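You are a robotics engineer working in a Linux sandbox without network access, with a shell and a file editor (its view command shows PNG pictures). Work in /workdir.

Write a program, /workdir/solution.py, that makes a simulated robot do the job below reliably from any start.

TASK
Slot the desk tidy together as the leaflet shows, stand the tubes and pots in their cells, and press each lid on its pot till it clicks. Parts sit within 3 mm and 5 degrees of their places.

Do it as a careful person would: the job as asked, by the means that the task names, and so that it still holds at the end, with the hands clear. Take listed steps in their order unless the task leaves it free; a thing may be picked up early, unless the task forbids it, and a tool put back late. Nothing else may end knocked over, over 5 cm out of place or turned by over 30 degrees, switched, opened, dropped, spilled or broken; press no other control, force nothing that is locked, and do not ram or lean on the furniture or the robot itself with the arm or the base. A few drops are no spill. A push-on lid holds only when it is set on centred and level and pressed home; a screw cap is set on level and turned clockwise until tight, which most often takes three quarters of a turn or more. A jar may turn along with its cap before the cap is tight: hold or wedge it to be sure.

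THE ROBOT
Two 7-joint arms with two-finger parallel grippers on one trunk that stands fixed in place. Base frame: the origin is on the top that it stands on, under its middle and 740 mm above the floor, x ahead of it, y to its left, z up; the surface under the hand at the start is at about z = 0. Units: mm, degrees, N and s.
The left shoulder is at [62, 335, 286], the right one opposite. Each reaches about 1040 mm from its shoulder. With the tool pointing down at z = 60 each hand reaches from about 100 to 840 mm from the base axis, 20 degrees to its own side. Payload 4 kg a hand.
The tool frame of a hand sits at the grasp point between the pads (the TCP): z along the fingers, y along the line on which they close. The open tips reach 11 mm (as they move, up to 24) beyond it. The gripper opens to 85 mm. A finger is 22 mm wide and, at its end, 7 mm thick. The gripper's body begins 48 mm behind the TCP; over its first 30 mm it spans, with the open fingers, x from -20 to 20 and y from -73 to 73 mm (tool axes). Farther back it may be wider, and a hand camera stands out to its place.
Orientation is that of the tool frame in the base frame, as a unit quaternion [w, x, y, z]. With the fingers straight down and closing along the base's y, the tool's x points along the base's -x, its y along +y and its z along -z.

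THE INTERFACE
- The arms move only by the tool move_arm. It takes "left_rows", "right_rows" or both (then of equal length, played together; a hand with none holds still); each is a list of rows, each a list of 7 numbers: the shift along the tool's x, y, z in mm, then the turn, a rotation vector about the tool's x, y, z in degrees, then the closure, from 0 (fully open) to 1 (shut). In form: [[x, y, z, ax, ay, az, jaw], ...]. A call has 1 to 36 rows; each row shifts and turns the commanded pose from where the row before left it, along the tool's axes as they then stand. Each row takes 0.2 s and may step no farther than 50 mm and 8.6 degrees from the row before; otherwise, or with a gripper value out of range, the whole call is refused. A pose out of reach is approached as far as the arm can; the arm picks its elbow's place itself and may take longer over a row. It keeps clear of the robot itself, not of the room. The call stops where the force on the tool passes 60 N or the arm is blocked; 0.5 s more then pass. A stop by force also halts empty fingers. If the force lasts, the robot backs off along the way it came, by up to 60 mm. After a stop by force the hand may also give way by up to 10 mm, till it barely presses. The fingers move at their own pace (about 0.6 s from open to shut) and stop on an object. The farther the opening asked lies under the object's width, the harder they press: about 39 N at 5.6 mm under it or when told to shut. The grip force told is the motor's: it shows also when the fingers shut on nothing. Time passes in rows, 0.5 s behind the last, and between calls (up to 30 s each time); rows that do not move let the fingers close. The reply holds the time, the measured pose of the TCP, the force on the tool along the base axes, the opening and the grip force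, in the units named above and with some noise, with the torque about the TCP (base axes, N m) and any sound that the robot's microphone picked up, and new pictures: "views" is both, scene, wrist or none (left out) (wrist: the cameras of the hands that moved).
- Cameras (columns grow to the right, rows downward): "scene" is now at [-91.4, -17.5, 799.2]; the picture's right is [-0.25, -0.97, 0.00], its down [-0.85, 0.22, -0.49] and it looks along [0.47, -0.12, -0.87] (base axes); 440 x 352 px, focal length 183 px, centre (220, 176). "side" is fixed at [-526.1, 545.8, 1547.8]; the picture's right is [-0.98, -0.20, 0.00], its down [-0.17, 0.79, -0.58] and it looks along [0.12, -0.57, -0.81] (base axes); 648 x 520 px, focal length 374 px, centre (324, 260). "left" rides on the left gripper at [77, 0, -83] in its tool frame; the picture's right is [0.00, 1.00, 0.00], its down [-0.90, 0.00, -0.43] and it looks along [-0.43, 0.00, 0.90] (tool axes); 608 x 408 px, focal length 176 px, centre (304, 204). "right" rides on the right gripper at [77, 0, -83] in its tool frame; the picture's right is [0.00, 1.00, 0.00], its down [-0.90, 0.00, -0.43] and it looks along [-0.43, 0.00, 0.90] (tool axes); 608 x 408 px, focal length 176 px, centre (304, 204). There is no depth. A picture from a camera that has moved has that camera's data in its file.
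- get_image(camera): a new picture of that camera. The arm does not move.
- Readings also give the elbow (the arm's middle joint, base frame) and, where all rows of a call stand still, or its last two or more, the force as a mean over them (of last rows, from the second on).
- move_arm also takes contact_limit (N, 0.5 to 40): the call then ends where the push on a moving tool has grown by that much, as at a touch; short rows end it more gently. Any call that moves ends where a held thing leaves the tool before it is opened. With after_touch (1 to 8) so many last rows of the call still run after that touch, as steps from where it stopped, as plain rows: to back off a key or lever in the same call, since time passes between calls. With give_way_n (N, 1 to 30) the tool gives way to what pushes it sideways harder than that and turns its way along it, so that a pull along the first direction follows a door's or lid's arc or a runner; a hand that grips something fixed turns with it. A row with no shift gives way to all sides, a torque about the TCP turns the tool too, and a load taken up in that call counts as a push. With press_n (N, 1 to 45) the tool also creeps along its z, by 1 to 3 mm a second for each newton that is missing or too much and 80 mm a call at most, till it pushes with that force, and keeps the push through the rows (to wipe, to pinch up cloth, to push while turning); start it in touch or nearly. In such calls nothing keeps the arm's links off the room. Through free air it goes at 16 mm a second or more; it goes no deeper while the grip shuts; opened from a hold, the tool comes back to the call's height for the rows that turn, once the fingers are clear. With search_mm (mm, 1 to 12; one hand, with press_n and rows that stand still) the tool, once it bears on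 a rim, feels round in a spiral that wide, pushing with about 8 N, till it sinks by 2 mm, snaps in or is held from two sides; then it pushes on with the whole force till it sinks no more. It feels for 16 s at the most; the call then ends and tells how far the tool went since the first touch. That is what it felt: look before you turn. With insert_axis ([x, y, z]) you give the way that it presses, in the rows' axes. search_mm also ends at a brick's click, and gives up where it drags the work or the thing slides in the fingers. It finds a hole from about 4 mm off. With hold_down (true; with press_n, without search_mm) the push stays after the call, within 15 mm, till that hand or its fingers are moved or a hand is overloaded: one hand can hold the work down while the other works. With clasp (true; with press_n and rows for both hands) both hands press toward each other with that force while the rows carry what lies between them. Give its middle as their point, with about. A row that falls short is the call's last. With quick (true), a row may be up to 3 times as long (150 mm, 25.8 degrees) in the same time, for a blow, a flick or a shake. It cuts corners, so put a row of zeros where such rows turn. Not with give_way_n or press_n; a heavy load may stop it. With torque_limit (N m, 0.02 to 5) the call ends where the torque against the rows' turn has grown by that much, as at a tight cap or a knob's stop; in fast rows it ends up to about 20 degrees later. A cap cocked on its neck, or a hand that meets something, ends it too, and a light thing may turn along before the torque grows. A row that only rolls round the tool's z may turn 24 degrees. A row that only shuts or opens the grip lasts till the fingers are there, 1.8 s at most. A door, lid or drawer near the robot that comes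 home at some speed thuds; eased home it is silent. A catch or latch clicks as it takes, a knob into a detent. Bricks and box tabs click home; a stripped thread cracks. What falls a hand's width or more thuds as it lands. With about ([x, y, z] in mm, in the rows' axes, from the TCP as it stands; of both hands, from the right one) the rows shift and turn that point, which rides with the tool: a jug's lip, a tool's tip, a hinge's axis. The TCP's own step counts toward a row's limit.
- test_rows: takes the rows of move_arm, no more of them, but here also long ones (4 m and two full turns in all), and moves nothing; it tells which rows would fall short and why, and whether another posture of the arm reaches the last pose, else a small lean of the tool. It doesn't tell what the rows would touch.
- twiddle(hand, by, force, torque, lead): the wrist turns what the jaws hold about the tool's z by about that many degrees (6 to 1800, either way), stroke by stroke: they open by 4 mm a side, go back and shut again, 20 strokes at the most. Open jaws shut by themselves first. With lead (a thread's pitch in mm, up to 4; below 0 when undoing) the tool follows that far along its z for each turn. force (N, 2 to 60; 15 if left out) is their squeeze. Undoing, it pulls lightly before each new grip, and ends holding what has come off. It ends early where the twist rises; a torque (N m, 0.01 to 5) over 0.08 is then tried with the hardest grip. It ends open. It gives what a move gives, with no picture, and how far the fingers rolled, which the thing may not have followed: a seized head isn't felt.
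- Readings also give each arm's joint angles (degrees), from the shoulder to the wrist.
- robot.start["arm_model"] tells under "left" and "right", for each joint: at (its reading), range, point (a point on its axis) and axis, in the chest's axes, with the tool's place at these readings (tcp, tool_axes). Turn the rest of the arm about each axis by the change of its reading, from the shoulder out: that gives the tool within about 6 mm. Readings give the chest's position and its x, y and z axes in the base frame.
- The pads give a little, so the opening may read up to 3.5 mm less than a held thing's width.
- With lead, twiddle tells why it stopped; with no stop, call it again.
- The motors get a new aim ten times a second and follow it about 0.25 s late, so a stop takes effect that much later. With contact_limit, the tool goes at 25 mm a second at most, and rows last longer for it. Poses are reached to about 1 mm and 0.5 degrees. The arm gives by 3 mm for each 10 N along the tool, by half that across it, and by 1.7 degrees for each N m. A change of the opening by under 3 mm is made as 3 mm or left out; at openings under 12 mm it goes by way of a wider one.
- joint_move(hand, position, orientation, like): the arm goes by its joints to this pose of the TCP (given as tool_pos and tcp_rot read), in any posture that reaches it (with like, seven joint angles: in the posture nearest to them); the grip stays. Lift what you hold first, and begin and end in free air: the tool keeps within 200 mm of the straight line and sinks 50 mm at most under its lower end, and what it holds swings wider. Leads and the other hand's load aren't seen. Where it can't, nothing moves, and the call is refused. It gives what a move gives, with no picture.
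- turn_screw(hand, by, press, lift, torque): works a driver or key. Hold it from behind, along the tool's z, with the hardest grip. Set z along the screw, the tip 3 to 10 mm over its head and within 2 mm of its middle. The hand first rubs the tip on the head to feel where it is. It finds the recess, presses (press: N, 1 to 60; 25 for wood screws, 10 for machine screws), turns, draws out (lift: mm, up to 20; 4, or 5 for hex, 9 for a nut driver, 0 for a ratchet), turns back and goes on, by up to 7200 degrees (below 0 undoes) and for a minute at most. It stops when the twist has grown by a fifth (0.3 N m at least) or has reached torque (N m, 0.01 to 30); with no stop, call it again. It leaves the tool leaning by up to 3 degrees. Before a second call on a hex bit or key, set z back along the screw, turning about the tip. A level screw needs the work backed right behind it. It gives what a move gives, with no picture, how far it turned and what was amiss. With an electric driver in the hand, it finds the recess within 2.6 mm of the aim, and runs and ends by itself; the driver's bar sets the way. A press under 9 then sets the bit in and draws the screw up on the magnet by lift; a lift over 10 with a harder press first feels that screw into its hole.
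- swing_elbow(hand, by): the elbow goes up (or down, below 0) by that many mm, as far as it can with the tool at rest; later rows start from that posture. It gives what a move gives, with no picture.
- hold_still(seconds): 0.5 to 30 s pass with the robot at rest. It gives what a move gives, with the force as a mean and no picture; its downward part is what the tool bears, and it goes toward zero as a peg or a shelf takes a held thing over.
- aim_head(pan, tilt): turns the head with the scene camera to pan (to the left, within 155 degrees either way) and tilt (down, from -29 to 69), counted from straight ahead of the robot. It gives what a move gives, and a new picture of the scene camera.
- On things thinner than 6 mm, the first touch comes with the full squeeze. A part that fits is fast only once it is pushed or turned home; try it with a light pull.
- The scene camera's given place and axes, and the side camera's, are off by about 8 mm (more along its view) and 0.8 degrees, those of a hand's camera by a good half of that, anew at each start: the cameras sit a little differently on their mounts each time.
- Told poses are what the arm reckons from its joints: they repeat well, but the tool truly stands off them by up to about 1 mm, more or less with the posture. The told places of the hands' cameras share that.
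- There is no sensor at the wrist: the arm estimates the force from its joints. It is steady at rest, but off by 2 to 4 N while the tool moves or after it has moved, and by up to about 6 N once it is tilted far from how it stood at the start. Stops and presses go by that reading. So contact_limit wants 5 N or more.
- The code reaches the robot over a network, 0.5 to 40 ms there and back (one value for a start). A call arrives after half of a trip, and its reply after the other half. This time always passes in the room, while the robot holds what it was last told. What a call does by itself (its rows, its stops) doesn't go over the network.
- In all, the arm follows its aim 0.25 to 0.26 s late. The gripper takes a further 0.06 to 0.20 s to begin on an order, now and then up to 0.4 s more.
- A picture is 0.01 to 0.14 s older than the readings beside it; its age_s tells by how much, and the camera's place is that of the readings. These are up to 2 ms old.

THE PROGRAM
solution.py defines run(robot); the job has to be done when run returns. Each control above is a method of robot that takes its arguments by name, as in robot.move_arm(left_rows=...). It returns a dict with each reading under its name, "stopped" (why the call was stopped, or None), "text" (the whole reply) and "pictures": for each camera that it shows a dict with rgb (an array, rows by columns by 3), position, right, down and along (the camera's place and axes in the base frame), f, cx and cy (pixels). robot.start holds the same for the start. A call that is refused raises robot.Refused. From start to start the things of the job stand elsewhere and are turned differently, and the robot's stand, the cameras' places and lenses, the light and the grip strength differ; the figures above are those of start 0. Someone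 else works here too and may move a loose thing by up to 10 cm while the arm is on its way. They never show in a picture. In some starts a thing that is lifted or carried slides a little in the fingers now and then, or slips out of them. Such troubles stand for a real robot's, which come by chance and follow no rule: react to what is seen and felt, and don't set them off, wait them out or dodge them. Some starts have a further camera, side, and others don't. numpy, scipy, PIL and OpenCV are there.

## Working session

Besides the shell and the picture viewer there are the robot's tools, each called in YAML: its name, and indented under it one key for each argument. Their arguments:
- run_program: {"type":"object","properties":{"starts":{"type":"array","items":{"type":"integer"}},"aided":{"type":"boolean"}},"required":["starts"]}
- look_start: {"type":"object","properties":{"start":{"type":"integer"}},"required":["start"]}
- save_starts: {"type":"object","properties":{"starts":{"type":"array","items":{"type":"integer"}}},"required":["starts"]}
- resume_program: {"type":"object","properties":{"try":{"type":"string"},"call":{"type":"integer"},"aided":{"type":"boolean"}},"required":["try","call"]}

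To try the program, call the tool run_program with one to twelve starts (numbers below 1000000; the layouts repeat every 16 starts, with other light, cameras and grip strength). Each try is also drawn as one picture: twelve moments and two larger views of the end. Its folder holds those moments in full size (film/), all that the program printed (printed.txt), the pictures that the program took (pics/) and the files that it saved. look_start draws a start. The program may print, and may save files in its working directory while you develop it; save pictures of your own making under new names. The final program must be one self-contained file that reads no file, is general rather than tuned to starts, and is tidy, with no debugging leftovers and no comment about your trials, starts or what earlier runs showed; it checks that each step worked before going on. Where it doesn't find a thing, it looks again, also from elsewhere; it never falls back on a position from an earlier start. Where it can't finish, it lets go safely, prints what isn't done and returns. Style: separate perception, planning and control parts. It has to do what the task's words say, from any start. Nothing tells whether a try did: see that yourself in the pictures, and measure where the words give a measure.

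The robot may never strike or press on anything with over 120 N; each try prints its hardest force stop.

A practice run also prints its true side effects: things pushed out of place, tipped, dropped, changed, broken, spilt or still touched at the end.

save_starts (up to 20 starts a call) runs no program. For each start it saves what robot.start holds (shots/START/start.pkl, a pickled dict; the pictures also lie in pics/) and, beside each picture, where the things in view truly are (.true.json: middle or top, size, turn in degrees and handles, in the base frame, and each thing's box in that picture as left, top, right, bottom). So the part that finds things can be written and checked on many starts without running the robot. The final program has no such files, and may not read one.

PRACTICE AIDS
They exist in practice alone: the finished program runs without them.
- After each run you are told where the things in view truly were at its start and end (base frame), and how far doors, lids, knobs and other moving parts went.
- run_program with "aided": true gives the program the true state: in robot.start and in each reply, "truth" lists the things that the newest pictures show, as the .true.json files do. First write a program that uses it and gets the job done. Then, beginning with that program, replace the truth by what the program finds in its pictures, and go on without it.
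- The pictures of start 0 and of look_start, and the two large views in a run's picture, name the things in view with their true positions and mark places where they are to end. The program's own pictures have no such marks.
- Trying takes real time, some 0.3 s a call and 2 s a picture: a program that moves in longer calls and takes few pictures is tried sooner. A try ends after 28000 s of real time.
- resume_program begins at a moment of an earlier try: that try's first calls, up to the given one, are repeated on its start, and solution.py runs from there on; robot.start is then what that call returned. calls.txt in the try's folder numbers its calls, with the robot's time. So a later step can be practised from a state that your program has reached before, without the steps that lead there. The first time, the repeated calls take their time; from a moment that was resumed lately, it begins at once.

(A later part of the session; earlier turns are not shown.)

```bash
cd /workdir; tail -45 runs/037_start173/calls.txt; ls runs/037_start173/pics | grep png | tail -20; sed -n 1718,2040p solution.py
```

```text
466 663.6 s move_arm
467 667.6 s move_arm
468 668.3 s move_arm
469 669.6 s move_arm
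470 670.7 s move_arm
471 672.2 s move_arm
472 673.1 s move_arm
473 674.2 s move_arm
474 675.0 s move_arm
475 676.6 s move_arm
476 681.2 s joint_move
477 681.9 s move_arm
478 682.8 s move_arm
479 687.4 s joint_move
480 688.3 s move_arm
481 689.0 s move_arm
482 690.6 s move_arm
483 691.3 s move_arm
484 693.6 s move_arm
485 694.3 s move_arm
486 695.7 s move_arm
487 697.2 s move_arm
488 698.3 s move_arm
489 700.1 s move_arm
490 700.8 s move_arm
491 703.5 s move_arm
492 704.2 s move_arm
493 706.5 s move_arm
494 707.2 s move_arm
495 709.3 s move_arm
496 710.0 s move_arm
497 711.3 s move_arm
498 712.0 s move_arm
499 718.3 s move_arm
500 719.0 s move_arm
501 720.5 s move_arm
502 721.4 s move_arm
503 723.2 s joint_move
504 724.7 s move_arm
505 725.8 s move_arm
506 726.8 s joint_move
507 728.3 s move_arm
508 729.4 s move_arm
509 735.1 s joint_move
510 735.8 s move_arm
464_right.png
470_right.png
475_right.png
477_right.png
480_right.png
488_right.png
496_left.png
503_left.png
507_left.png
509_left.png
516_left.png
522_left.png
530_right.png
534_right.png
539_right.png
541_right.png
543_right.png
545_right.png
547_right.png
550_right.png
# ======================================================================================
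# Planning: ways and viewpoints
# ======================================================================================

def straight(start, goal, step=40.0, spin=None):
    """Poses along the straight way to the goal; `spin` is the turn about the vertical on the way."""
    spin = wrap(goal.heading - start.heading) if spin is None else spin
    rest = turn_vector((about_z(spin) @ start.rot).T @ goal.rot)
    way, angle = np.linalg.norm(goal.pos - start.pos), abs(spin) + np.linalg.norm(rest)
    count = max(1, math.ceil(way / step), math.ceil(angle / 8.4))
    return [Pose(start.pos + share * (goal.pos - start.pos), about_z(share * spin) @ start.rot @ turn(share * rest))
            for share in np.arange(1, count + 1) / count]


def kept_off(arm, tool):
    """The pose moved to where the hand can turn freely: within reach, and off the post and the arms' columns."""
    for _ in range(3):
        wrist, longest = arm.wrist(tool), 0.975 * (arm.upper_arm + arm.forearm)
        beyond = np.linalg.norm(wrist[:2]) - math.sqrt(max(0.0, longest ** 2 - wrist[2] ** 2))
        tool = tool.shifted(-max(0.0, beyond) * unit(wrist * [1, 1, 0]))
        for centre, radius in ((np.zeros(2), 150.0), (arm.shoulder[:2], 210.0), (arm.other_shoulder[:2], 175.0)):
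            way = tool.pos[:2] - centre
            tool = tool.shifted(np.r_[unit(way) * max(0.0, radius - np.linalg.norm(way)), 0.0])
    return tool


def route(arm, goal, height):
    """Rows that go up to the height at least, across without overrunning the last joint, and down to the goal.

    For a wide turn the fingers point straight down, so that the wrist doesn't swing out."""
    start, end = (pose.at_height(max(pose.pos[2], height)) for pose in (arm.aim, goal))
    roll = arm.roll(end) - arm.joints[6] - wrap(arm.roll(start) - arm.joints[6])
    spin = wrap(arm.way(end) - arm.way(start)) - arm.mirror * roll
    begin, finish = (kept_off(arm, pointing_down(pose.pos, pose.heading) if abs(spin) > 45.0 else pose)
                     for pose in (start, end))
    poses = [arm.aim]
    for pose in [start, begin, *(kept_off(arm, pose) for pose in straight(begin, finish, spin=spin)), end, goal]:
        step = poses[-1].inverse() @ pose
        if np.linalg.norm(step.pos) > 0.01 or np.linalg.norm(turn_vector(step.rot)) > 0.01:
            poses += straight(poses[-1], pose, 45.0)
        if (pose is start or pose is end) and abs(pose.pos[2] - (arm.aim if pose is start else goal).pos[2]) > 20.0:
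            poses.append(pose)
    return poses[1:] or [goal]


def viewpoint(arm, target, heading, lean=0.0, distance=250.0, aside=0.0):
    """A tool pose from which the camera has the target in clear view."""
    tool = pointing_down(np.zeros(3), heading, lean)
    sight = about_z(heading) @ turn([0.0, -lean - 15.0, 0.0]) @ -UP
    tool = tool.shifted(target - distance * sight - tool.rot @ CAMERA_MOUNT.pos + aside * tool.rot[:, 1])
    tool = kept_off(arm, tool.at_height(max(tool.pos[2], LOOKING_HEIGHT)))
    return tool if abs(arm.roll(tool)) < 160.0 else viewpoint(arm, target, heading + 15.0, lean, distance, aside)


def overhead(arm, target):
    """A tool pose that has the camera straight above the target, with the wrist turned little."""
    def above(heading):
        tool = pointing_down([*target[:2], max(LOOKING_HEIGHT, target[2] + 70.0)], heading)
        return tool.shifted(-CAMERA_MOUNT.pos[0] * tool.rot[:, 0])

    def cost(tool):
        roll = arm.roll(tool)
        return 4.0 * apart(tool, kept_off(arm, tool)) + abs(roll - arm.joints[6]) + 10.0 * max(0.0, abs(roll) - 150.0)

    return kept_off(arm, min((above(arm.aim.heading + spin) for spin in range(0, 360, 15)), key=cost))


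def ring_poses(arm, place, scene, arms):
    """Poses that show a place aslant from four sides and from above, as far as the arm can get there.

    All stay so far in front of the leaflets that the hand can turn any way between them."""
    points, rack = obstacles(None, scene, arms), scene.racks[RACKS[1]]

    def candidates(side, radii):
        for radius, heading in itertools.product(radii, np.arange(0.0, 360.0, 20.0)):
            eye = place * [1, 1, 0] + about_z(side) @ [radius, 0.0, 0.0]
            tool = pointing_down(eye + (LOOKING_HEIGHT + 35.0) * UP, heading)
            tool = tool.shifted(-CAMERA_MOUNT.pos[0] * tool.rot[:, 0])
            cost, in_view = pose_cost(arm, tool, FULL_OPENING, points), -50.0 < (eye - place) @ tool.rot[:, 0] < 110.0
            free = apart(tool, kept_off(arm, tool)) < 1.0 and rack.local(tool.pos)[0] < LEAFLET_FOOT + 30.0
            if in_view and free and cost < 15.0:
                yield cost - 0.2 * radius + 0.03 * abs(arm.roll(tool) - arm.joints[6]), tool

    nearest = bearing(arm.aim.pos - place) // 90 * 90
    stations = [(nearest + 90.0 * quarter, (185.0, 130.0, 75.0)) for quarter in range(4)] + [(0.0, (0.0,))]
    return [min(found, key=first)[1] for station in stations for found in [list(candidates(*station))] if found]


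def in_turn(arm, poses):
    """The poses in the order that turns the wrist least."""
    return sorted(poses, key=arm.roll, reverse=bool(arm.joints[6] > 0))


def calibration_poses(arm, base):
    """Poses that show the base from all round."""
    way = bearing(base.pos - arm.shoulder)
    poses = [viewpoint(arm, base.apply(BASE_TOP * UP), way + heading, lean, distance, aside)
             for heading, lean, distance, aside in ((60, 0, 280, -60), (75, -12, 240, 60), (150, 10, 260, 60),
                                                    (170, -10, 240, -60), (240, 0, 240, 30), (300, 0, 240, -30))]
    return in_turn(arm, poses)


def overview_poses(arm, place, distance):
    """Poses that show a place from three sides, as far as the arm reaches them."""
    way = bearing(place - arm.shoulder)
    poses = [viewpoint(arm, place, way + heading, 0.0, distance) for heading in (90.0, 180.0, 270.0)]
    return in_turn(arm, [pose for pose in poses if arm.posture(pose) is not None])


def tilt_in(panel, hold, aside, beyond):
    """A sloping panel's way into its groove, which is hardly longer than it, as poses in the base's frame.

    It has three legs: one lower corner dips in first, slides to the groove's end, and the rest is let down after it."""
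    end = -1.0 if hold.taken.heading > 0 else 1.0
    u = panel.home.pos[0] + aside

    def corner_at(v, z, pitch):
        return Pose([u, end * v, z], turn([-end * pitch, 0.0, 0.0])) @ level(0.0, -end * panel.half_length, 0.0)

    near, far = panel.half_length - 3.5, panel.half_length + 0.9 + beyond
    dip = [corner_at(near, z, 4.0) for z in np.linspace(BASE_TOP + 3.0, BASE_TOP - 5.0, 5)]
    slide = [corner_at(v, BASE_TOP - 5.0, 4.0) for v in np.linspace(near, far, 5)]
    let_down = [corner_at(far + 1.2 * share, BASE_TOP - 5.0, 4.0 - 4.0 * share) for share in np.arange(1, 7) / 6]
    sink = [corner_at(far + 1.2, z, 0.0) for z in np.linspace(BASE_TOP - 6.5, GROOVE_FLOOR - 3.5, 5)]
    return dip, slide, let_down + sink


def entry_height(part):
    """How far above its place a part is still free of the tidy."""
    if isinstance(part, Panel):
        return part.height + 5.0
    return 14.0 if isinstance(part, Lid) else 70.0 if part in TUBES else 56.0


def survey_poses(arm):
    """Two high poses that show the arm's half of the table."""
    if arm.side == "left":
        return [pointing_down([250, 60, 380], 90), pointing_down([400, 150, 380], 180)]
    return [pointing_down([400, -270, 380], 180), pointing_down([220, -170, 380], 270)]


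def parking_pose(arm):
    """A pose that keeps the arm out of the other's way."""
    return pointing_down([330, 480, 360], 170) if arm.side == "left" else pointing_down([330, -500, 360], 190)


# ======================================================================================
# Control: an arm
# ======================================================================================

GIVE = 0.38


class Dropped(Exception):
    """A held part has left the fingers, at the place that is given."""


class Arm:
    """One arm: its readings, its moves and its camera."""

    def __init__(self, robot, side):
        self.robot, self.side = robot, side
        self.mirror = 1.0 if side == "left" else -1.0
        self.mount = CAMERA_MOUNT
        self.hold = None
        self.reply = robot.start
        self.aim = self.pose
        self.asked = self.opening
        model = robot.start["arm_model"][side]
        joints = np.array(model["point"])
        self.shoulder = np.array([*joints[0, :2], joints[1, 2]]) + robot.start["chest position"]
        self.other_shoulder = self.shoulder * [1, -1, 1]
        self.upper_arm = np.linalg.norm(joints[3] - joints[1])
        self.forearm = np.linalg.norm(joints[5] - joints[3])
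        self.hand_length = np.linalg.norm(model["tcp"] - joints[5])

    @property
    def pose(self):
        w, x, y, z = self.reply[f"{self.side}_tcp_rot"]
        return Pose(self.reply[f"{self.side}_tool_pos"], Rotation.from_quat([x, y, z, w]).as_matrix())

    @property
    def opening(self):
        return self.reply[f"{self.side}_opening"]

    @property
    def force(self):
        return np.array(self.reply[f"{self.side}_contact_force"])

    @property
    def joints(self):
        return np.array(self.reply[f"{self.side}_joint angles"])

    @property
    def tips(self):
        """The ends of the two fingers."""
        return self.pose.apply([[0.0, side * (self.opening / 2 + 4.0), tip_reach(self.opening)] for side in (-1, 1)])

    def check_hold(self, reply):
        """Raises Dropped if the reply says so, or if the fingers have closed on where the held part was."""
        if self.hold:
            closed = reply[f"{self.side}_opening"] < min(self.hold.opening - 1.5, self.asked + 2.0)
            if closed or "left the tool" in (reply["stopped"] or ""):
                self.hold, self.aim = None, self.pose
                raise Dropped(self.pose.pos)

    def wrist(self, tool):
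        """Where the wrist is for a pose, from the shoulder."""
        return tool.pos - self.hand_length * tool.rot[:, 2] - self.shoulder

    def posture(self, tool):
        """The joint angles for a pose, with the elbow up; None out of reach."""
        wrist = self.wrist(tool)
        span, a, b = np.linalg.norm(wrist), self.upper_arm, self.forearm
        bend = (span ** 2 - a ** 2 - b ** 2) / (2 * a * b)
        if not -0.81 < bend < 0.97:
            return None
        elbow = math.degrees(math.acos(bend))
        lift = math.degrees(math.acos(wrist[2] / span) - math.acos((span ** 2 + a ** 2 - b ** 2) / (2 * a * span)))
        hand = (about_z(bearing(wrist)) @ turn([0.0, lift + elbow, 0.0])).T @ tool.rot
        twist = (bearing(hand[:, 2]) + 90.0) % 180.0 - 90.0
        hand = about_z(-twist) @ hand
        return np.array([-self.mirror * bearing(wrist), lift, 0.0, elbow, self.mirror * twist,
                         bearing(hand[[2, 0], 2]), wrap(180.0 + self.mirror * bearing(hand[1, 1::-1]))])

    def way(self, tool):
        """The bearing of the tool from the shoulder."""
        return bearing(tool.pos - self.shoulder)

    def roll(self, tool):
        """The angle that the last joint has at the tool's place and heading, with the fingers straight down."""
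        return wrap(180.0 + self.mirror * (self.way(tool) - tool.heading))

    def _rows(self, poses):
        closure = float(np.clip(1.0 - self.asked / FULL_OPENING, 0.0, 1.0))
        rows, before = [], self.aim
        for pose in poses:
            step = before.inverse() @ pose
            rows.append([*map(float, step.pos), *map(float, turn_vector(step.rot)), closure])
            before = pose
        return rows

    def follow(self, poses, **options):
        """Moves through the poses, one a row.  Returns why it stopped early, or None."""
        for begin in range(0, len(poses), 36):
            part = poses[begin:begin + 36]
            self.reply = self.robot.move_arm(**{f"{self.side}_rows": self._rows(part)}, **options)
            self.check_hold(self.reply)
            way = np.linalg.norm(part[-1].pos - self.aim.pos)
            off = part[-1].inverse() @ self.pose
            six = np.r_[off.pos, turn_vector(off.rot)]
            short = np.linalg.norm(six[:3]) > 6.0 or np.linalg.norm(six[3:]) > 3.0
            if self.reply["stopped"] or "press_n" in options or short:
                self.aim = self.pose
                return self.reply["stopped"] or (None if "press_n" in options else "fell short")
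            # Rows are steps from the pose last commanded, which is known only by where the tool got to.
            trust = 0.7 if way > 60.0 else 0.3
            self.aim = part[-1].nudged(six * np.repeat([trust, 0.3 * trust], 3))
        return None

    def move(self, goal, step=40.0, **options):
        return self.follow(straight(self.aim, goal, step), **options)

    def settle(self, goal, within=0.5, angle=0.4, tries=4):
        """Trims the aim till the measured pose is at the goal."""
        for _ in range(tries):
            shift, twist = goal.pos - self.pose.pos, turn_vector(goal.rot @ self.pose.rot.T)
            if np.linalg.norm(shift[:2]) < within and abs(shift[2]) < 1.0 and np.abs(twist).max() < angle:
                break
            trim = np.where(np.abs(twist) < 0.8 * angle, 0.0, 0.6 * twist)
            self.move(Pose(self.aim.pos + 0.6 * shift, turn(trim) @ self.aim.rot))

    def guide(self, start, poses, **options):
        """Follows the poses with the trim that the tool has got at the start."""
        trim = start.inverse() @ self.aim
        return self.follow([pose @ trim for pose in poses], **options)

    def press(self, force, **options):
        """Presses straight down and eases off again.  Returns whether a click was heard."""
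        self.follow([self.aim] * 10, press_n=force, **options)
        sounds = " ".join(line for line in self.reply["text"].splitlines() if "heard" in line)
        self.aim = self.pose.shifted(-GIVE * max(0.0, self.force[2]) * UP)
        self.move(self.pose, 4.0)
        return "snap" in sounds or "click" in sounds

    def grip(self, opening):
        self.asked = opening
        self.follow([self.aim] * 3)

    def look(self):
        self.follow([self.aim], views="wrist")
        picture = self.reply["pictures"][self.side]
        axes = np.array([picture["right"], picture["down"], picture["along"]]).T
        tool = Pose(self.pose.pos, Rotation.from_matrix(axes @ CAMERA_MOUNT.rot.T).as_matrix())
        return View(picture, tool, self.opening, self.mount)

    def swing_to(self, goal):
        """Goes to a pose in free air by the joints, which also brings a strayed elbow back up."""
        joints = self.posture(goal)
        if joints is not None:
            x, y, z, w = Rotation.from_matrix(goal.rot).as_quat()
            with contextlib.suppress(self.robot.Refused):
                self.reply = self.robot.joint_move(hand=self.side, position=goal.pos.tolist(),
                                                   orientation=[w, x, y, z], like=joints.tolist())
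                self.aim = self.pose

    def travel(self, goal, height):
        """Goes over to the goal, at the height at least.  Returns why it didn't get there, or None."""
        load = np.linalg.norm(self.hold.grasp.pos) if self.hold else 0.0
        swing = not self.hold and (apart(self.aim, goal) > 220.0 or abs(self.joints[2]) > 25.0)
        for _ in range(3):
            if swing:
                start, end = (pose.at_height(max(pose.pos[2], SWINGING_HEIGHT + load)) for pose in (self.aim, goal))
                self.move(start)
                self.swing_to(kept_off(self, end))
            stopped = self.follow(route(self, goal, height))
            swing = stopped == "fell short"
            if not swing:
                break
        return stopped


# ======================================================================================
```

View /workdir/runs/037_start173/film.png

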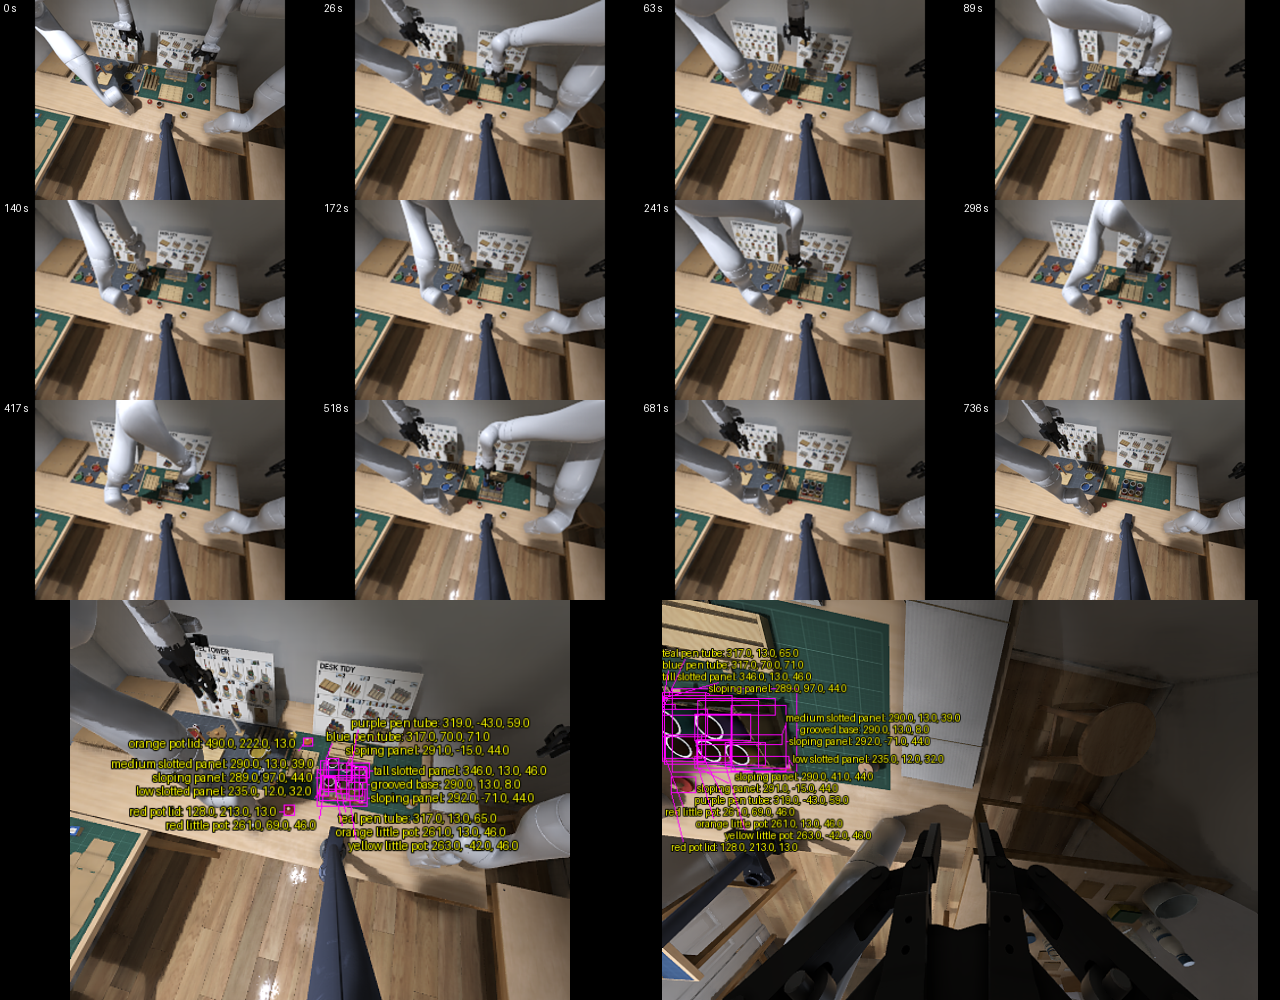

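```bash
cd /workdir; for n in 530 534 539 541 543 545 547 550; do echo -n "$n "; cat runs/037_start173/pics/${n}_right.json; echo; done; python3 /tmp/mm.py runs/037_start173 530 534 539 541 543 545 547 550; sed -n 1337,1522p solution.py; sed -n 156,184p solution.py
```

```text
530 {"position": [94.2, 200.8, 249.2], "right": [0.3426, 0.9395, 0.0013], "down": [0.8451, -0.3088, 0.4363], "along": [0.4103, -0.1484, -0.8998], "f": 176.3, "cx": 304.0, "cy": 204.0, "age_s": 0.069}
534 {"position": [93.1, 202.4, 120.4], "right": [0.3427, 0.9394, -0.0036], "down": [0.8486, -0.308, 0.4301], "along": [0.403, -0.1505, -0.9028], "f": 176.3, "cx": 304.0, "cy": 204.0, "age_s": 0.065}
539 {"position": [164.4, -9.0, 283.6], "right": [-0.0043, 1.0, -0.0009], "down": [0.9009, 0.0043, 0.434], "along": [0.434, 0.0011, -0.9009], "f": 176.3, "cx": 304.0, "cy": 204.0, "age_s": 0.08}
541 {"position": [349.7, 176.7, 283.7], "right": [0.9839, 0.1787, -0.0021], "down": [0.1622, -0.8879, 0.4303], "along": [0.075, -0.4238, -0.9027], "f": 176.3, "cx": 304.0, "cy": 204.0, "age_s": 0.073}
543 {"position": [164.2, 306.1, 284.6], "right": [0.3362, 0.9418, -0.0], "down": [0.8492, -0.3031, 0.4325], "along": [0.4074, -0.1454, -0.9017], "f": 176.3, "cx": 304.0, "cy": 204.0, "age_s": 0.065}
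545 {"position": [34.9, 175.7, 284.3], "right": [0.6394, 0.7689, 0.0046], "down": [0.693, -0.5789, 0.4295], "along": [0.333, -0.2714, -0.903], "f": 176.3, "cx": 304.0, "cy": 204.0, "age_s": 0.075}
547 {"position": [165.4, 176.0, 284.6], "right": [0.3424, 0.9395, 0.0013], "down": [0.8468, -0.3091, 0.433], "along": [0.4071, -0.1471, -0.9015], "f": 176.3, "cx": 304.0, "cy": 204.0, "age_s": 0.092}
550 {"position": [155.1, 284.1, 249.8], "right": [0.9399, -0.3415, 0.0002], "down": [-0.308, -0.8477, 0.4319], "along": [-0.1473, -0.406, -0.9019], "f": 176.3, "cx": 304.0, "cy": 204.0, "age_s": 0.08}
# ======================================================================================
# Planning: grips
# ======================================================================================

TALLEST = BASE_TOP + max(tube.height for tube in TUBES)
LOOKING_HEIGHT = TALLEST + 40.0
SWINGING_HEIGHT = TALLEST + 100.0
CARRYING_HEIGHT = TALLEST + 135.0
COLUMN_RADIUS = 72.0
UPRIGHT = 10.0
DEEPEST = 34.0
STRADDLE_DEPTH = 7.0


def robot_outline(arms):
    """Points on the robot's post and on the columns of its arms."""
    plate = [[x, y, 115.0] for x in (-70, 0, 40, 70) for y in (-22, 0, 22)]
    pole = [circle(22.0, z, 10) + [10.0 - 0.146 * (z - 110.0), 0.0, 0.0] for z in range(110, 600, 30)]
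    columns = [circle(COLUMN_RADIUS, z, 16) + [*arm.shoulder[:2], 0.0] for arm in arms for z in range(20, 380, 30)]
    return np.concatenate([plate, circle(42.0, 80.0), *pole, *columns])


def backdrop(scene):
    """Points on the wall, and on the leaflets that lean toward it behind the slotted panels."""
    wall = [[WALL, y, z] for y in range(-700, 700, 20) for z in range(0, 500, 25)]
    leaflets = [[LEAFLET_FOOT + back, y, LEAFLET_SLOPE * back] for back in np.linspace(0.0, LEAFLET_DEPTH, 22)
                for span in scene.leaflet_spans() for y in np.linspace(*span, 30)]
    return scene.racks[RACKS[1]].apply(wall + leaflets)


def clearance(tool, opening, points):
    """How near the hand comes to any of the points; below zero it overlaps them."""
    local = tool.local(points)
    local = local[(np.abs(local[:, :2]).max(1) < 125.0) & (local[:, 2] < 50.0)]
    boxes = np.concatenate([gripper_boxes(opening), CAMERA_AND_WRIST])
    outside = np.abs(local[:, None] - boxes.mean(1)) - np.abs(boxes[:, 1] - boxes[:, 0]) / 2
    distance = np.linalg.norm(np.maximum(outside, 0.0), axis=-1) + np.minimum(outside.max(-1), 0.0)
    return distance.min(initial=30.0)


def approach_opening(part):
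    return part.width + (10.0 if isinstance(part, Panel) else 14.0)


def gripping_opening(part):
    return part.width - 4.0 if isinstance(part, Cup) else 0.0


def release_opening(part):
    return part.width + (5.0 if isinstance(part, Cup) else 7.0)


def grasps(part):
    """The ways to hold the part by its top, cheapest first: (cost, the tool's pose in the part's frame)."""
    def hold(top, depth, heading=0.0, lean=0.0, along=0.0):
        reach = tip_reach(part.width) * math.cos(math.radians(lean)) + 7.0 * math.sin(math.radians(lean))
        return pointing_down([0.0, along, top - depth + reach], heading, lean)

    if isinstance(part, Panel):
        ways = [(0.9 * (DEEPEST - depth) + 0.5 * abs(along) + 3.0 * (heading < 0),
                 hold(part.top(along), depth, heading, 0.0, along))
                for depth in (DEEPEST, 27.0, 20.0, 14.0, 9.0) for heading in (90.0, -90.0)
                for along in (0, -12, 12, -28, 28, -44, 44, -60) if depth < part.top(along) - 13.0]
    else:
        depths = (12.0,) if isinstance(part, Lid) else (DEEPEST, 27.0, 20.0, 15.0, 11.5)
        ways = [(0.4 * lean + 0.4 * (depths[0] - depth), hold(part.height, depth, 0.0, lean))
                for depth in depths for lean in (0.0, 12.0, 24.0, 34.0)]
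    return [(cost - min(map(first, ways)), grasp) for cost, grasp in sorted(ways, key=first)]


def between_pads(part, grasp):
    """A grasp as it is once the pads have centred the part and squared it up."""
    if not isinstance(part, Panel):
        return Pose(grasp.pos * [1, 0, 1], grasp.rot)
    squared = shortest_turn(grasp.rot[:, 1], [np.sign(grasp.rot[0, 1]), 0.0, 0.0])
    return Pose(grasp.pos * [0, 1, 1], squared @ grasp.rot)


@dataclass
class Plan:
    """Which arm holds a part how, and how the part's frame is spun where it is taken and where it is put."""
    arm: object
    grasp: Pose
    spin_from: float
    spin_to: float
    cost: float


AWKWARD = 35.0
CRAMPED = 90.0


def pose_cost(arm, tool, opening, points=np.zeros((0, 3))):
    """How awkward it is to come down to this pose: over CRAMPED where the hand meets things, infinite out of reach."""
    low, high = arm.posture(tool), arm.posture(tool.at_height(max(tool.pos[2], CARRYING_HEIGHT)))
    if low is None or high is None or max(abs(low[5]), abs(high[5])) > 112.0:
        return math.inf
    if abs(low[6]) > 158.0 or abs(low[6] + wrap(arm.roll(tool) - low[6])) > 166.0:
        return math.inf
    room = clearance(tool, opening, points)
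    strain = max(0.0, 45.0 - high[3]) + max(0.0, low[3] - 130.0) + max(0.0, abs(low[6]) - 140.0)
    crossing = max(0.0, 220.0 - np.linalg.norm((tool.pos - arm.other_shoulder)[:2]))
    return 0.4 * strain + 0.08 * crossing + (40.0 / (room + 0.7) if room > 0.0 else 60.0 - 30.0 * room)


def obstacles(part, scene, arms):
    """Points on all that the hand must keep off, but for the table and the trays."""
    others = [pose.apply(other.outline()[::1 + 2 * (share < 1.0)] * [1.0, 1.0, share])
              for other, pose in scene.poses(but=[part]).items()
              for share in ((1.0,) if isinstance(other, Lid) else (1.0, 0.75, 0.5, 0.25, 0.0))]
    return np.concatenate([robot_outline(arms), backdrop(scene), *others, *scene.bumps])


def near(points, place):
    return points[np.linalg.norm(points[:, :2] - place[:2], axis=1) < 330.0]


def floor(scene, place, radius=200.0, step=7.0):
    """Points on the table and on the trays round a place."""
    grid = around(place, radius, step)
    points = np.c_[grid.x.ravel(), grid.y.ravel(), np.zeros(grid.x.size)]
    for tray in scene.trays():
        points[Solid(tray).hides(np.array([*place[:2], 1e6]), points + UP), 2] = BASE_TOP
    return points


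def rims(scene, corners):
    """Points just under the tops of the trays, unless the part with these corners lies as high."""
    tops = [np.linspace(np.linspace(*tray[[1, 3]], 40), np.linspace(*tray[[5, 7]], 40), 40).reshape(-1, 3)
            for tray in scene.trays(BASE_TOP - 2.5)]
    return np.concatenate(tops)[:None if corners[:, 2].min() < BASE_TOP - 5.0 else 0]


def best_plan(part, pose, target, points, arms, working, surcharge=lambda arm, grasp: 0.0):
    """The best way to take the part from a pose to the target pose; None if there is none."""
    ends = [(pose, approach_opening(part), near(points, pose.pos)),
            (target, release_opening(part), near(points, target.pos))]
    spins = np.array([0.0] if isinstance(part, Panel) else np.arange(0.0, 360.0, 10.0))
    best = Plan(None, None, 0.0, 0.0, math.inf)
    for cost, grasp in grasps(part):
        for arm in arms if cost < best.cost else []:
            costs, rolls = [], []
            for place, opening, things in ends:
                tools = [spun(place, spin) @ grasp for spin in spins]
                costs.append(np.array([pose_cost(arm, tool, opening, things) for tool in tools]))
                rolls.append(np.array([arm.roll(tool) for tool in tools]))
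            total = (cost + surcharge(arm, grasp) + 5.0 * (arm is not working) + costs[0][:, None] + costs[1]
                     + 0.01 * (np.abs(rolls[0][:, None] - rolls[1]) + np.abs(rolls[0][:, None] - arm.joints[6])))
            if total.min() < best.cost:
                best = Plan(arm, grasp, *spins[list(np.unravel_index(total.argmin(), total.shape))], total.min())
    return best if best.arm else None


def straddle(panel, pose):
    """For straddling a leaning panel's top edge: the gap between it and the outer finger, and the fingers' opening."""
    lean = math.radians(90.0 - steepness(pose))
    gap = max(5.0 - 5.0 * lean, 2.4) + 8.0 * panel.slope * math.sin(lean)
    return gap, max(approach_opening(panel), gap + 1.5 + BOARD / math.cos(lean) + STRADDLE_DEPTH * math.tan(lean))


def astride(panel, pose, grasp, gap, opening):
    """Where the finger tips straddle a leaning panel's top edge, turned as for a grasp once it stands up."""
    along, upright, outer = grasp.pos[1], panel.stood_up(pose), -upper_face(pose)
    middle = pose.apply([outer * BOARD / 2, along, panel.top(along)]) + outer * (gap - opening / 2) * upright.rot[:, 0]
    return Pose(middle, upright.rot @ grasp.rot) @ level(0.0, 0.0, STRADDLE_DEPTH - tip_reach(opening))


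def righting(panel, pose, grasp, opening):
    """The arc on which the outer finger takes a panel's top edge along, as long as it is too flat to slide up."""
    lean = 90.0 - steepness(pose)
    return [astride(panel, panel.stood_up(pose, 1.0 - left / lean), grasp, -0.5, opening)
            for left in np.arange(lean, 25.0, -4.0)]


def plan_taking(part, scene, arms, working):
    """How to take a part by its top from where it is to its place; None if it has fallen so that this can't be done."""
    pose, target, points = scene.poses()[part], scene.base @ part.home, obstacles(part, scene, arms)
    if pose.tilt < UPRIGHT:
        return best_plan(part, pose, target, points, arms, working)
    if isinstance(part, Panel) and pose.tilt < 62.0:
        points, (gap, opening) = np.r_[points, floor(scene, pose.pos)], straddle(part, pose)
        plan = best_plan(part, part.stood_up(pose), target, points, arms, working,
                         lambda arm, grasp: pose_cost(arm, astride(part, pose, grasp, gap, opening), opening, points))
        return plan if plan and plan.cost < 2 * CRAMPED else None
    return None

# ======================================================================================
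# The hand, in the tool's frame
# ======================================================================================

FULL_OPENING = 85.0
CAMERA_MOUNT = Pose([77.0, 0.0, -82.6], np.array([[0.0, 1.0, 0.0], [-0.9026, 0.0, -0.4305],
                                                  [-0.4305, 0.0, 0.9026]]).T)
CAMERA_AND_WRIST = np.array([[[30, -25, -125], [97, 25, -72]], [[-48, -48, -360], [48, 48, -200]]], float)


def tip_reach(opening):
    """How far the finger tips stand beyond the TCP."""
    return float(np.interp(opening, [0, 20, 45, 55, 70, 85], [24.3, 24.2, 22.0, 20.2, 16.5, 11.0]))


@lru_cache(maxsize=64)
def gripper_boxes(opening):
    """The gripper as boxes, each given by two opposite corners."""
    tip, gap = tip_reach(opening), opening / 2
    boxes = [[[-20, -42, -100], [20, 42, -48]], [[-38, -38, -200], [38, 38, -90]], [[-56, -18, -125], [-30, 18, -77]]]
    spans = [(11, gap, gap + 7.5, tip - 7, tip), (11, gap, gap + 12.5, tip - 42, tip - 7),
             (14, gap, gap + 33, tip - 54, tip - 42)]
    inner, outer = np.linspace(gap, 5, 5), np.linspace(gap + 33, 63 + 0.12 * opening, 5)
    z = np.linspace(tip - 54, -90, 5)
    spans += [(19.5, inner[i], outer[i], z[i], z[i - 1]) for i in range(1, 5)]
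    boxes += [[[-x, side * y0, z0], [x, side * y1, z1]] for x, y0, y1, z0, z1 in spans for side in (-1, 1)]
    return np.array(boxes, float)
```

View /workdir/pics/m.png

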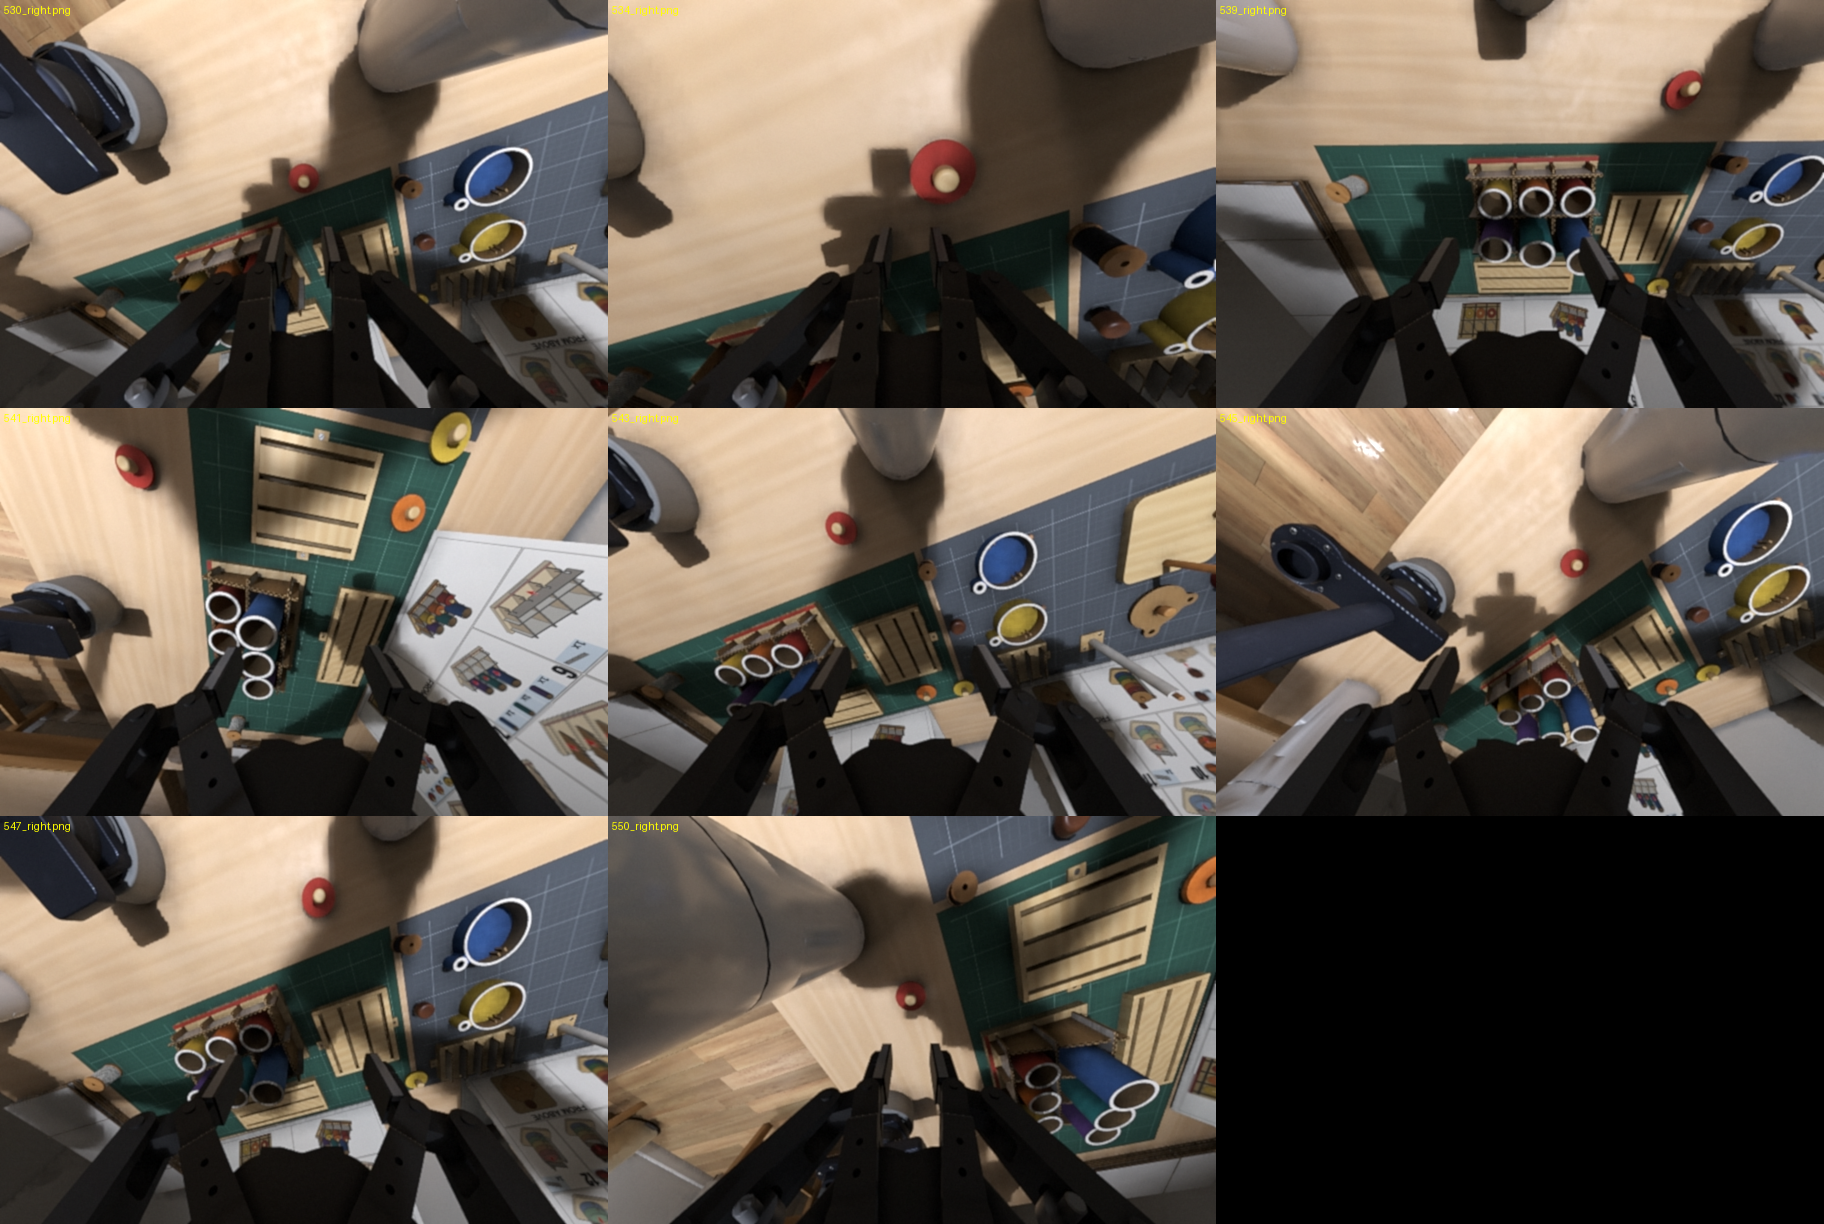

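```bash
cd /workdir; cat dev/build.sh dev/final.sh; cat > /tmp/diag.py <<'EOF'

def run(robot):
    arms = [Arm(robot, "right"), Arm(robot, "left")]
    arm = arms[0]
    print("pose", arm.pose.pos, arm.pose.heading, arm.pose.tilt, arm.joints, "left", arms[1].joints, arms[1].pose.pos)
    arm.asked = arm.opening
    goal = arm.aim.at_height(30.0)
    r = robot.test_rows(right_rows=arm._rows(straight(arm.aim, goal, 15.0)))
    print(list(r.keys()))
    print(r["text"])
    start = arm.aim
    for place in ([128.0, 213.0],):
        for lean in (0.0, 12.0, 24.0, 34.0):
            for heading in range(0, 360, 30):
                low = pointing_down([*place, 35.0], heading, lean)
                if arm.posture(low) is None or abs(arm.roll(low)) > 160:
                    continue
                high = low.at_height(170.0)
                rows = route(arm, high, 170.0) + straight(high, low, 45.0)
                if len(rows) > 36:
                    print("long"); continue
                r = robot.test_rows(right_rows=arm._rows(rows))
                print(place, lean, heading, "n", len(rows), "clr", round(clearance(low, 28.0, robot_outline(arms)), 1), "|", r["text"].replace("\n", " ")[:400])
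    arm.follow(straight(arm.aim, arm.aim.at_height(75.0), 15.0))
    print(arm.reply["text"])
EOF
python3 - <<'EOF'
s=open('/tmp/clean_036.py').read()
open('/workdir/solution.py','w').write(s[:s.index('def run(robot):')]+open('/tmp/diag.py').read())
EOF
```

```text
#!/bin/bash
cd /workdir; cat dev/src/*.py "$@" > solution.py; python3 -c "import ast;ast.parse(open('solution.py').read())" && wc -l solution.py
#!/bin/bash
cd /workdir; cat dev/src/*.py | grep -v '^ *note(' > solution.py; python3 -c "import ast;ast.parse(open('solution.py').read())" && wc -l solution.py; python3 -m pyflakes solution.py 2>/dev/null
```

resume_program:
  try: "037_start173"
  call: 500
  aided: false

```text
start 173: the program ran to its end; ended at 720 s after 46 calls; force stops 0; side effects: none; picture: runs/038_start173/film.png
truly, at the start (base frame, mm): grooved base middle [283.0, 15.0, 8.0], turned -90.0 degrees; sloping panel middle [355.0, 263.0, 43.0], turned -90.0 degrees; sloping panel middle [355.0, 229.0, 43.0], turned -90.0 degrees; sloping panel middle [355.0, 195.0, 43.0], turned -90.0 degrees; sloping panel middle [355.0, 161.0, 43.0], turned -90.0 degrees; low slotted panel middle [436.0, 0.0, 23.0], turned -90.0 degrees; medium slotted panel middle [470.0, 0.0, 30.0], turned -90.0 degrees; tall slotted panel middle [504.0, 0.0, 37.0], turned -90.0 degrees; blue pen tube middle [471.0, -197.0, 56.0], turned -111.0 degrees; teal pen tube middle [244.0, -133.0, 50.0], turned -137.0 degrees; purple pen tube middle [375.0, -231.0, 44.0], turned 90.0 degrees; red little pot middle [527.0, -282.0, 31.0], turned 36.0 degrees; orange little pot middle [147.0, 87.0, 31.0], turned 47.0 degrees; yellow little pot middle [107.0, -113.0, 31.0], turned -146.0 degrees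; red pot lid middle [165.0, 176.0, 13.0], turned -65.0 degrees; orange pot lid middle [490.0, 222.0, 13.0], turned 177.0 degrees
truly, at the end (base frame, mm): grooved base middle [290.0, 13.0, 8.0], turned -89.0 degrees; sloping panel middle [289.0, 97.0, 44.0], turned -89.0 degrees; sloping panel middle [290.0, 41.0, 44.0], turned -89.0 degrees; sloping panel middle [291.0, -15.0, 44.0], turned -89.0 degrees; sloping panel middle [292.0, -71.0, 44.0], turned -89.0 degrees; low slotted panel middle [235.0, 12.0, 32.0], turned -89.0 degrees; medium slotted panel middle [290.0, 13.0, 39.0], turned -89.0 degrees; tall slotted panel middle [346.0, 13.0, 46.0], turned -89.0 degrees; blue pen tube middle [317.0, 70.0, 71.0], turned -68.0 degrees; teal pen tube middle [317.0, 13.0, 65.0], turned -116.0 degrees; purple pen tube middle [319.0, -43.0, 59.0], turned 91.0 degrees; red little pot middle [261.0, 69.0, 46.0], turned 147.0 degrees; orange little pot middle [261.0, 13.0, 46.0], turned 29.0 degrees; yellow little pot middle [263.0, -42.0, 46.0], turned -124.0 degrees; red pot lid middle [128.0, 213.0, 13.0], turned -69.0 degrees; orange pot lid middle [490.0, 222.0, 13.0], turned 177.0 degrees
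ght hand would fall short: row 21 (row 21: the arm would meet the other arm; short by 3.0 mm and 3.0 degrees; another posture of the arm reaches the last pose)
[128.0, 213.0] 34.0 30 n 27 clr 6.4 | every row is in reach
[128.0, 213.0] 34.0 60 n 31 clr 4.3 | every row is in reach
[128.0, 213.0] 34.0 120 n 26 clr 30.0 | every row is in reach
[128.0, 213.0] 34.0 150 n 22 clr 30.0 | every row is in reach
[128.0, 213.0] 34.0 180 n 19 clr 24.5 | every row is in reach
[128.0, 213.0] 34.0 210 n 15 clr 7.9 | every row is in reach
[128.0, 213.0] 34.0 240 n 12 clr -4.2 | right hand would fall short: row 9 (row 9: joint 6 at its end (1 is at the shoulder); short by 8.0 mm and 1.0 degrees; another posture of the arm reaches the last pose)
[128.0, 213.0] 34.0 270 n 13 clr -41.9 | right hand would fall short: row 7, 8, 9, 10, 13 (row 7: the arm would meet the other arm; short by 1.0 mm and 4.0 degrees; no clear posture reaches the last pose from here; it does with the tool turned by [21.0, 18.0, -12.0] degrees about the base axes)
[128.0, 213.0] 34.0 300 n 16 clr -28.1 | right hand would fall short: row 10, 11, 12, 13, 14, 15, 16 (row 10: the arm would meet the other arm; short by 8.0 mm and 7.0 degrees; no clear posture reaches the last pose from here)
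[128.0, 213.0] 34.0 330 n 20 clr -38.0 | right hand would fall short: row 14, 15, 16, 17, 18, 19, 20 (row 14: the arm would meet the other arm; short by 7.0 mm and 6.0 degrees; no clear posture reaches the last pose from here; it does with the tool turned by [13.0, 5.0, 6.0] degrees about the base axes)
time: 720.2
left_tool_pos: [330.0, 480.1, 360.2]
left_tcp_rot: [0.003, 0.996, -0.089, 0.002]
left_contact_force: [1.2, -2.1, 0.4]
left_wrist_torque: [0.22, 0.07, -0.03]
left_opening: 48.8
left_grasp_force: 0.1
left_joint angles: [-12.5, -0.9, 16.9, 97.6, 0.0, 83.3, 39.5]
left_elbow: [54.0, 334.0, 707.1]
right_tool_pos: [128.4, 211.6, 163.7]
right_tcp_rot: [0.0, 0.82, 0.573, -0.001]
right_contact_force: [-1.6, -0.1, 2.2]
right_wrist_torque: [0.01, -0.13, 0.0]
right_opening: 28.5
right_grasp_force: 0.0
right_joint angles: [94.8, 39.8, 22.0, 78.0, -15.5, 65.1, -1.0]
right_elbow: [43.1, -59.0, 607.3]
right hand out of reach, approached as far as the arm can: row 1 (row 1: the arm would meet the other arm; short by 10.0 mm and 0.0 degrees)
right joints allow a turn about the tool's z of: [110.0, 0.0]
chest position: [-0.0, -0.2, 285.8]
chest axes: [[1.0, 0.0, 0.0], [0.0, 1.0, 0.0], [0.0, 0.0, 1.0]]
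head pan, tilt: [12.4, 68.8]
```

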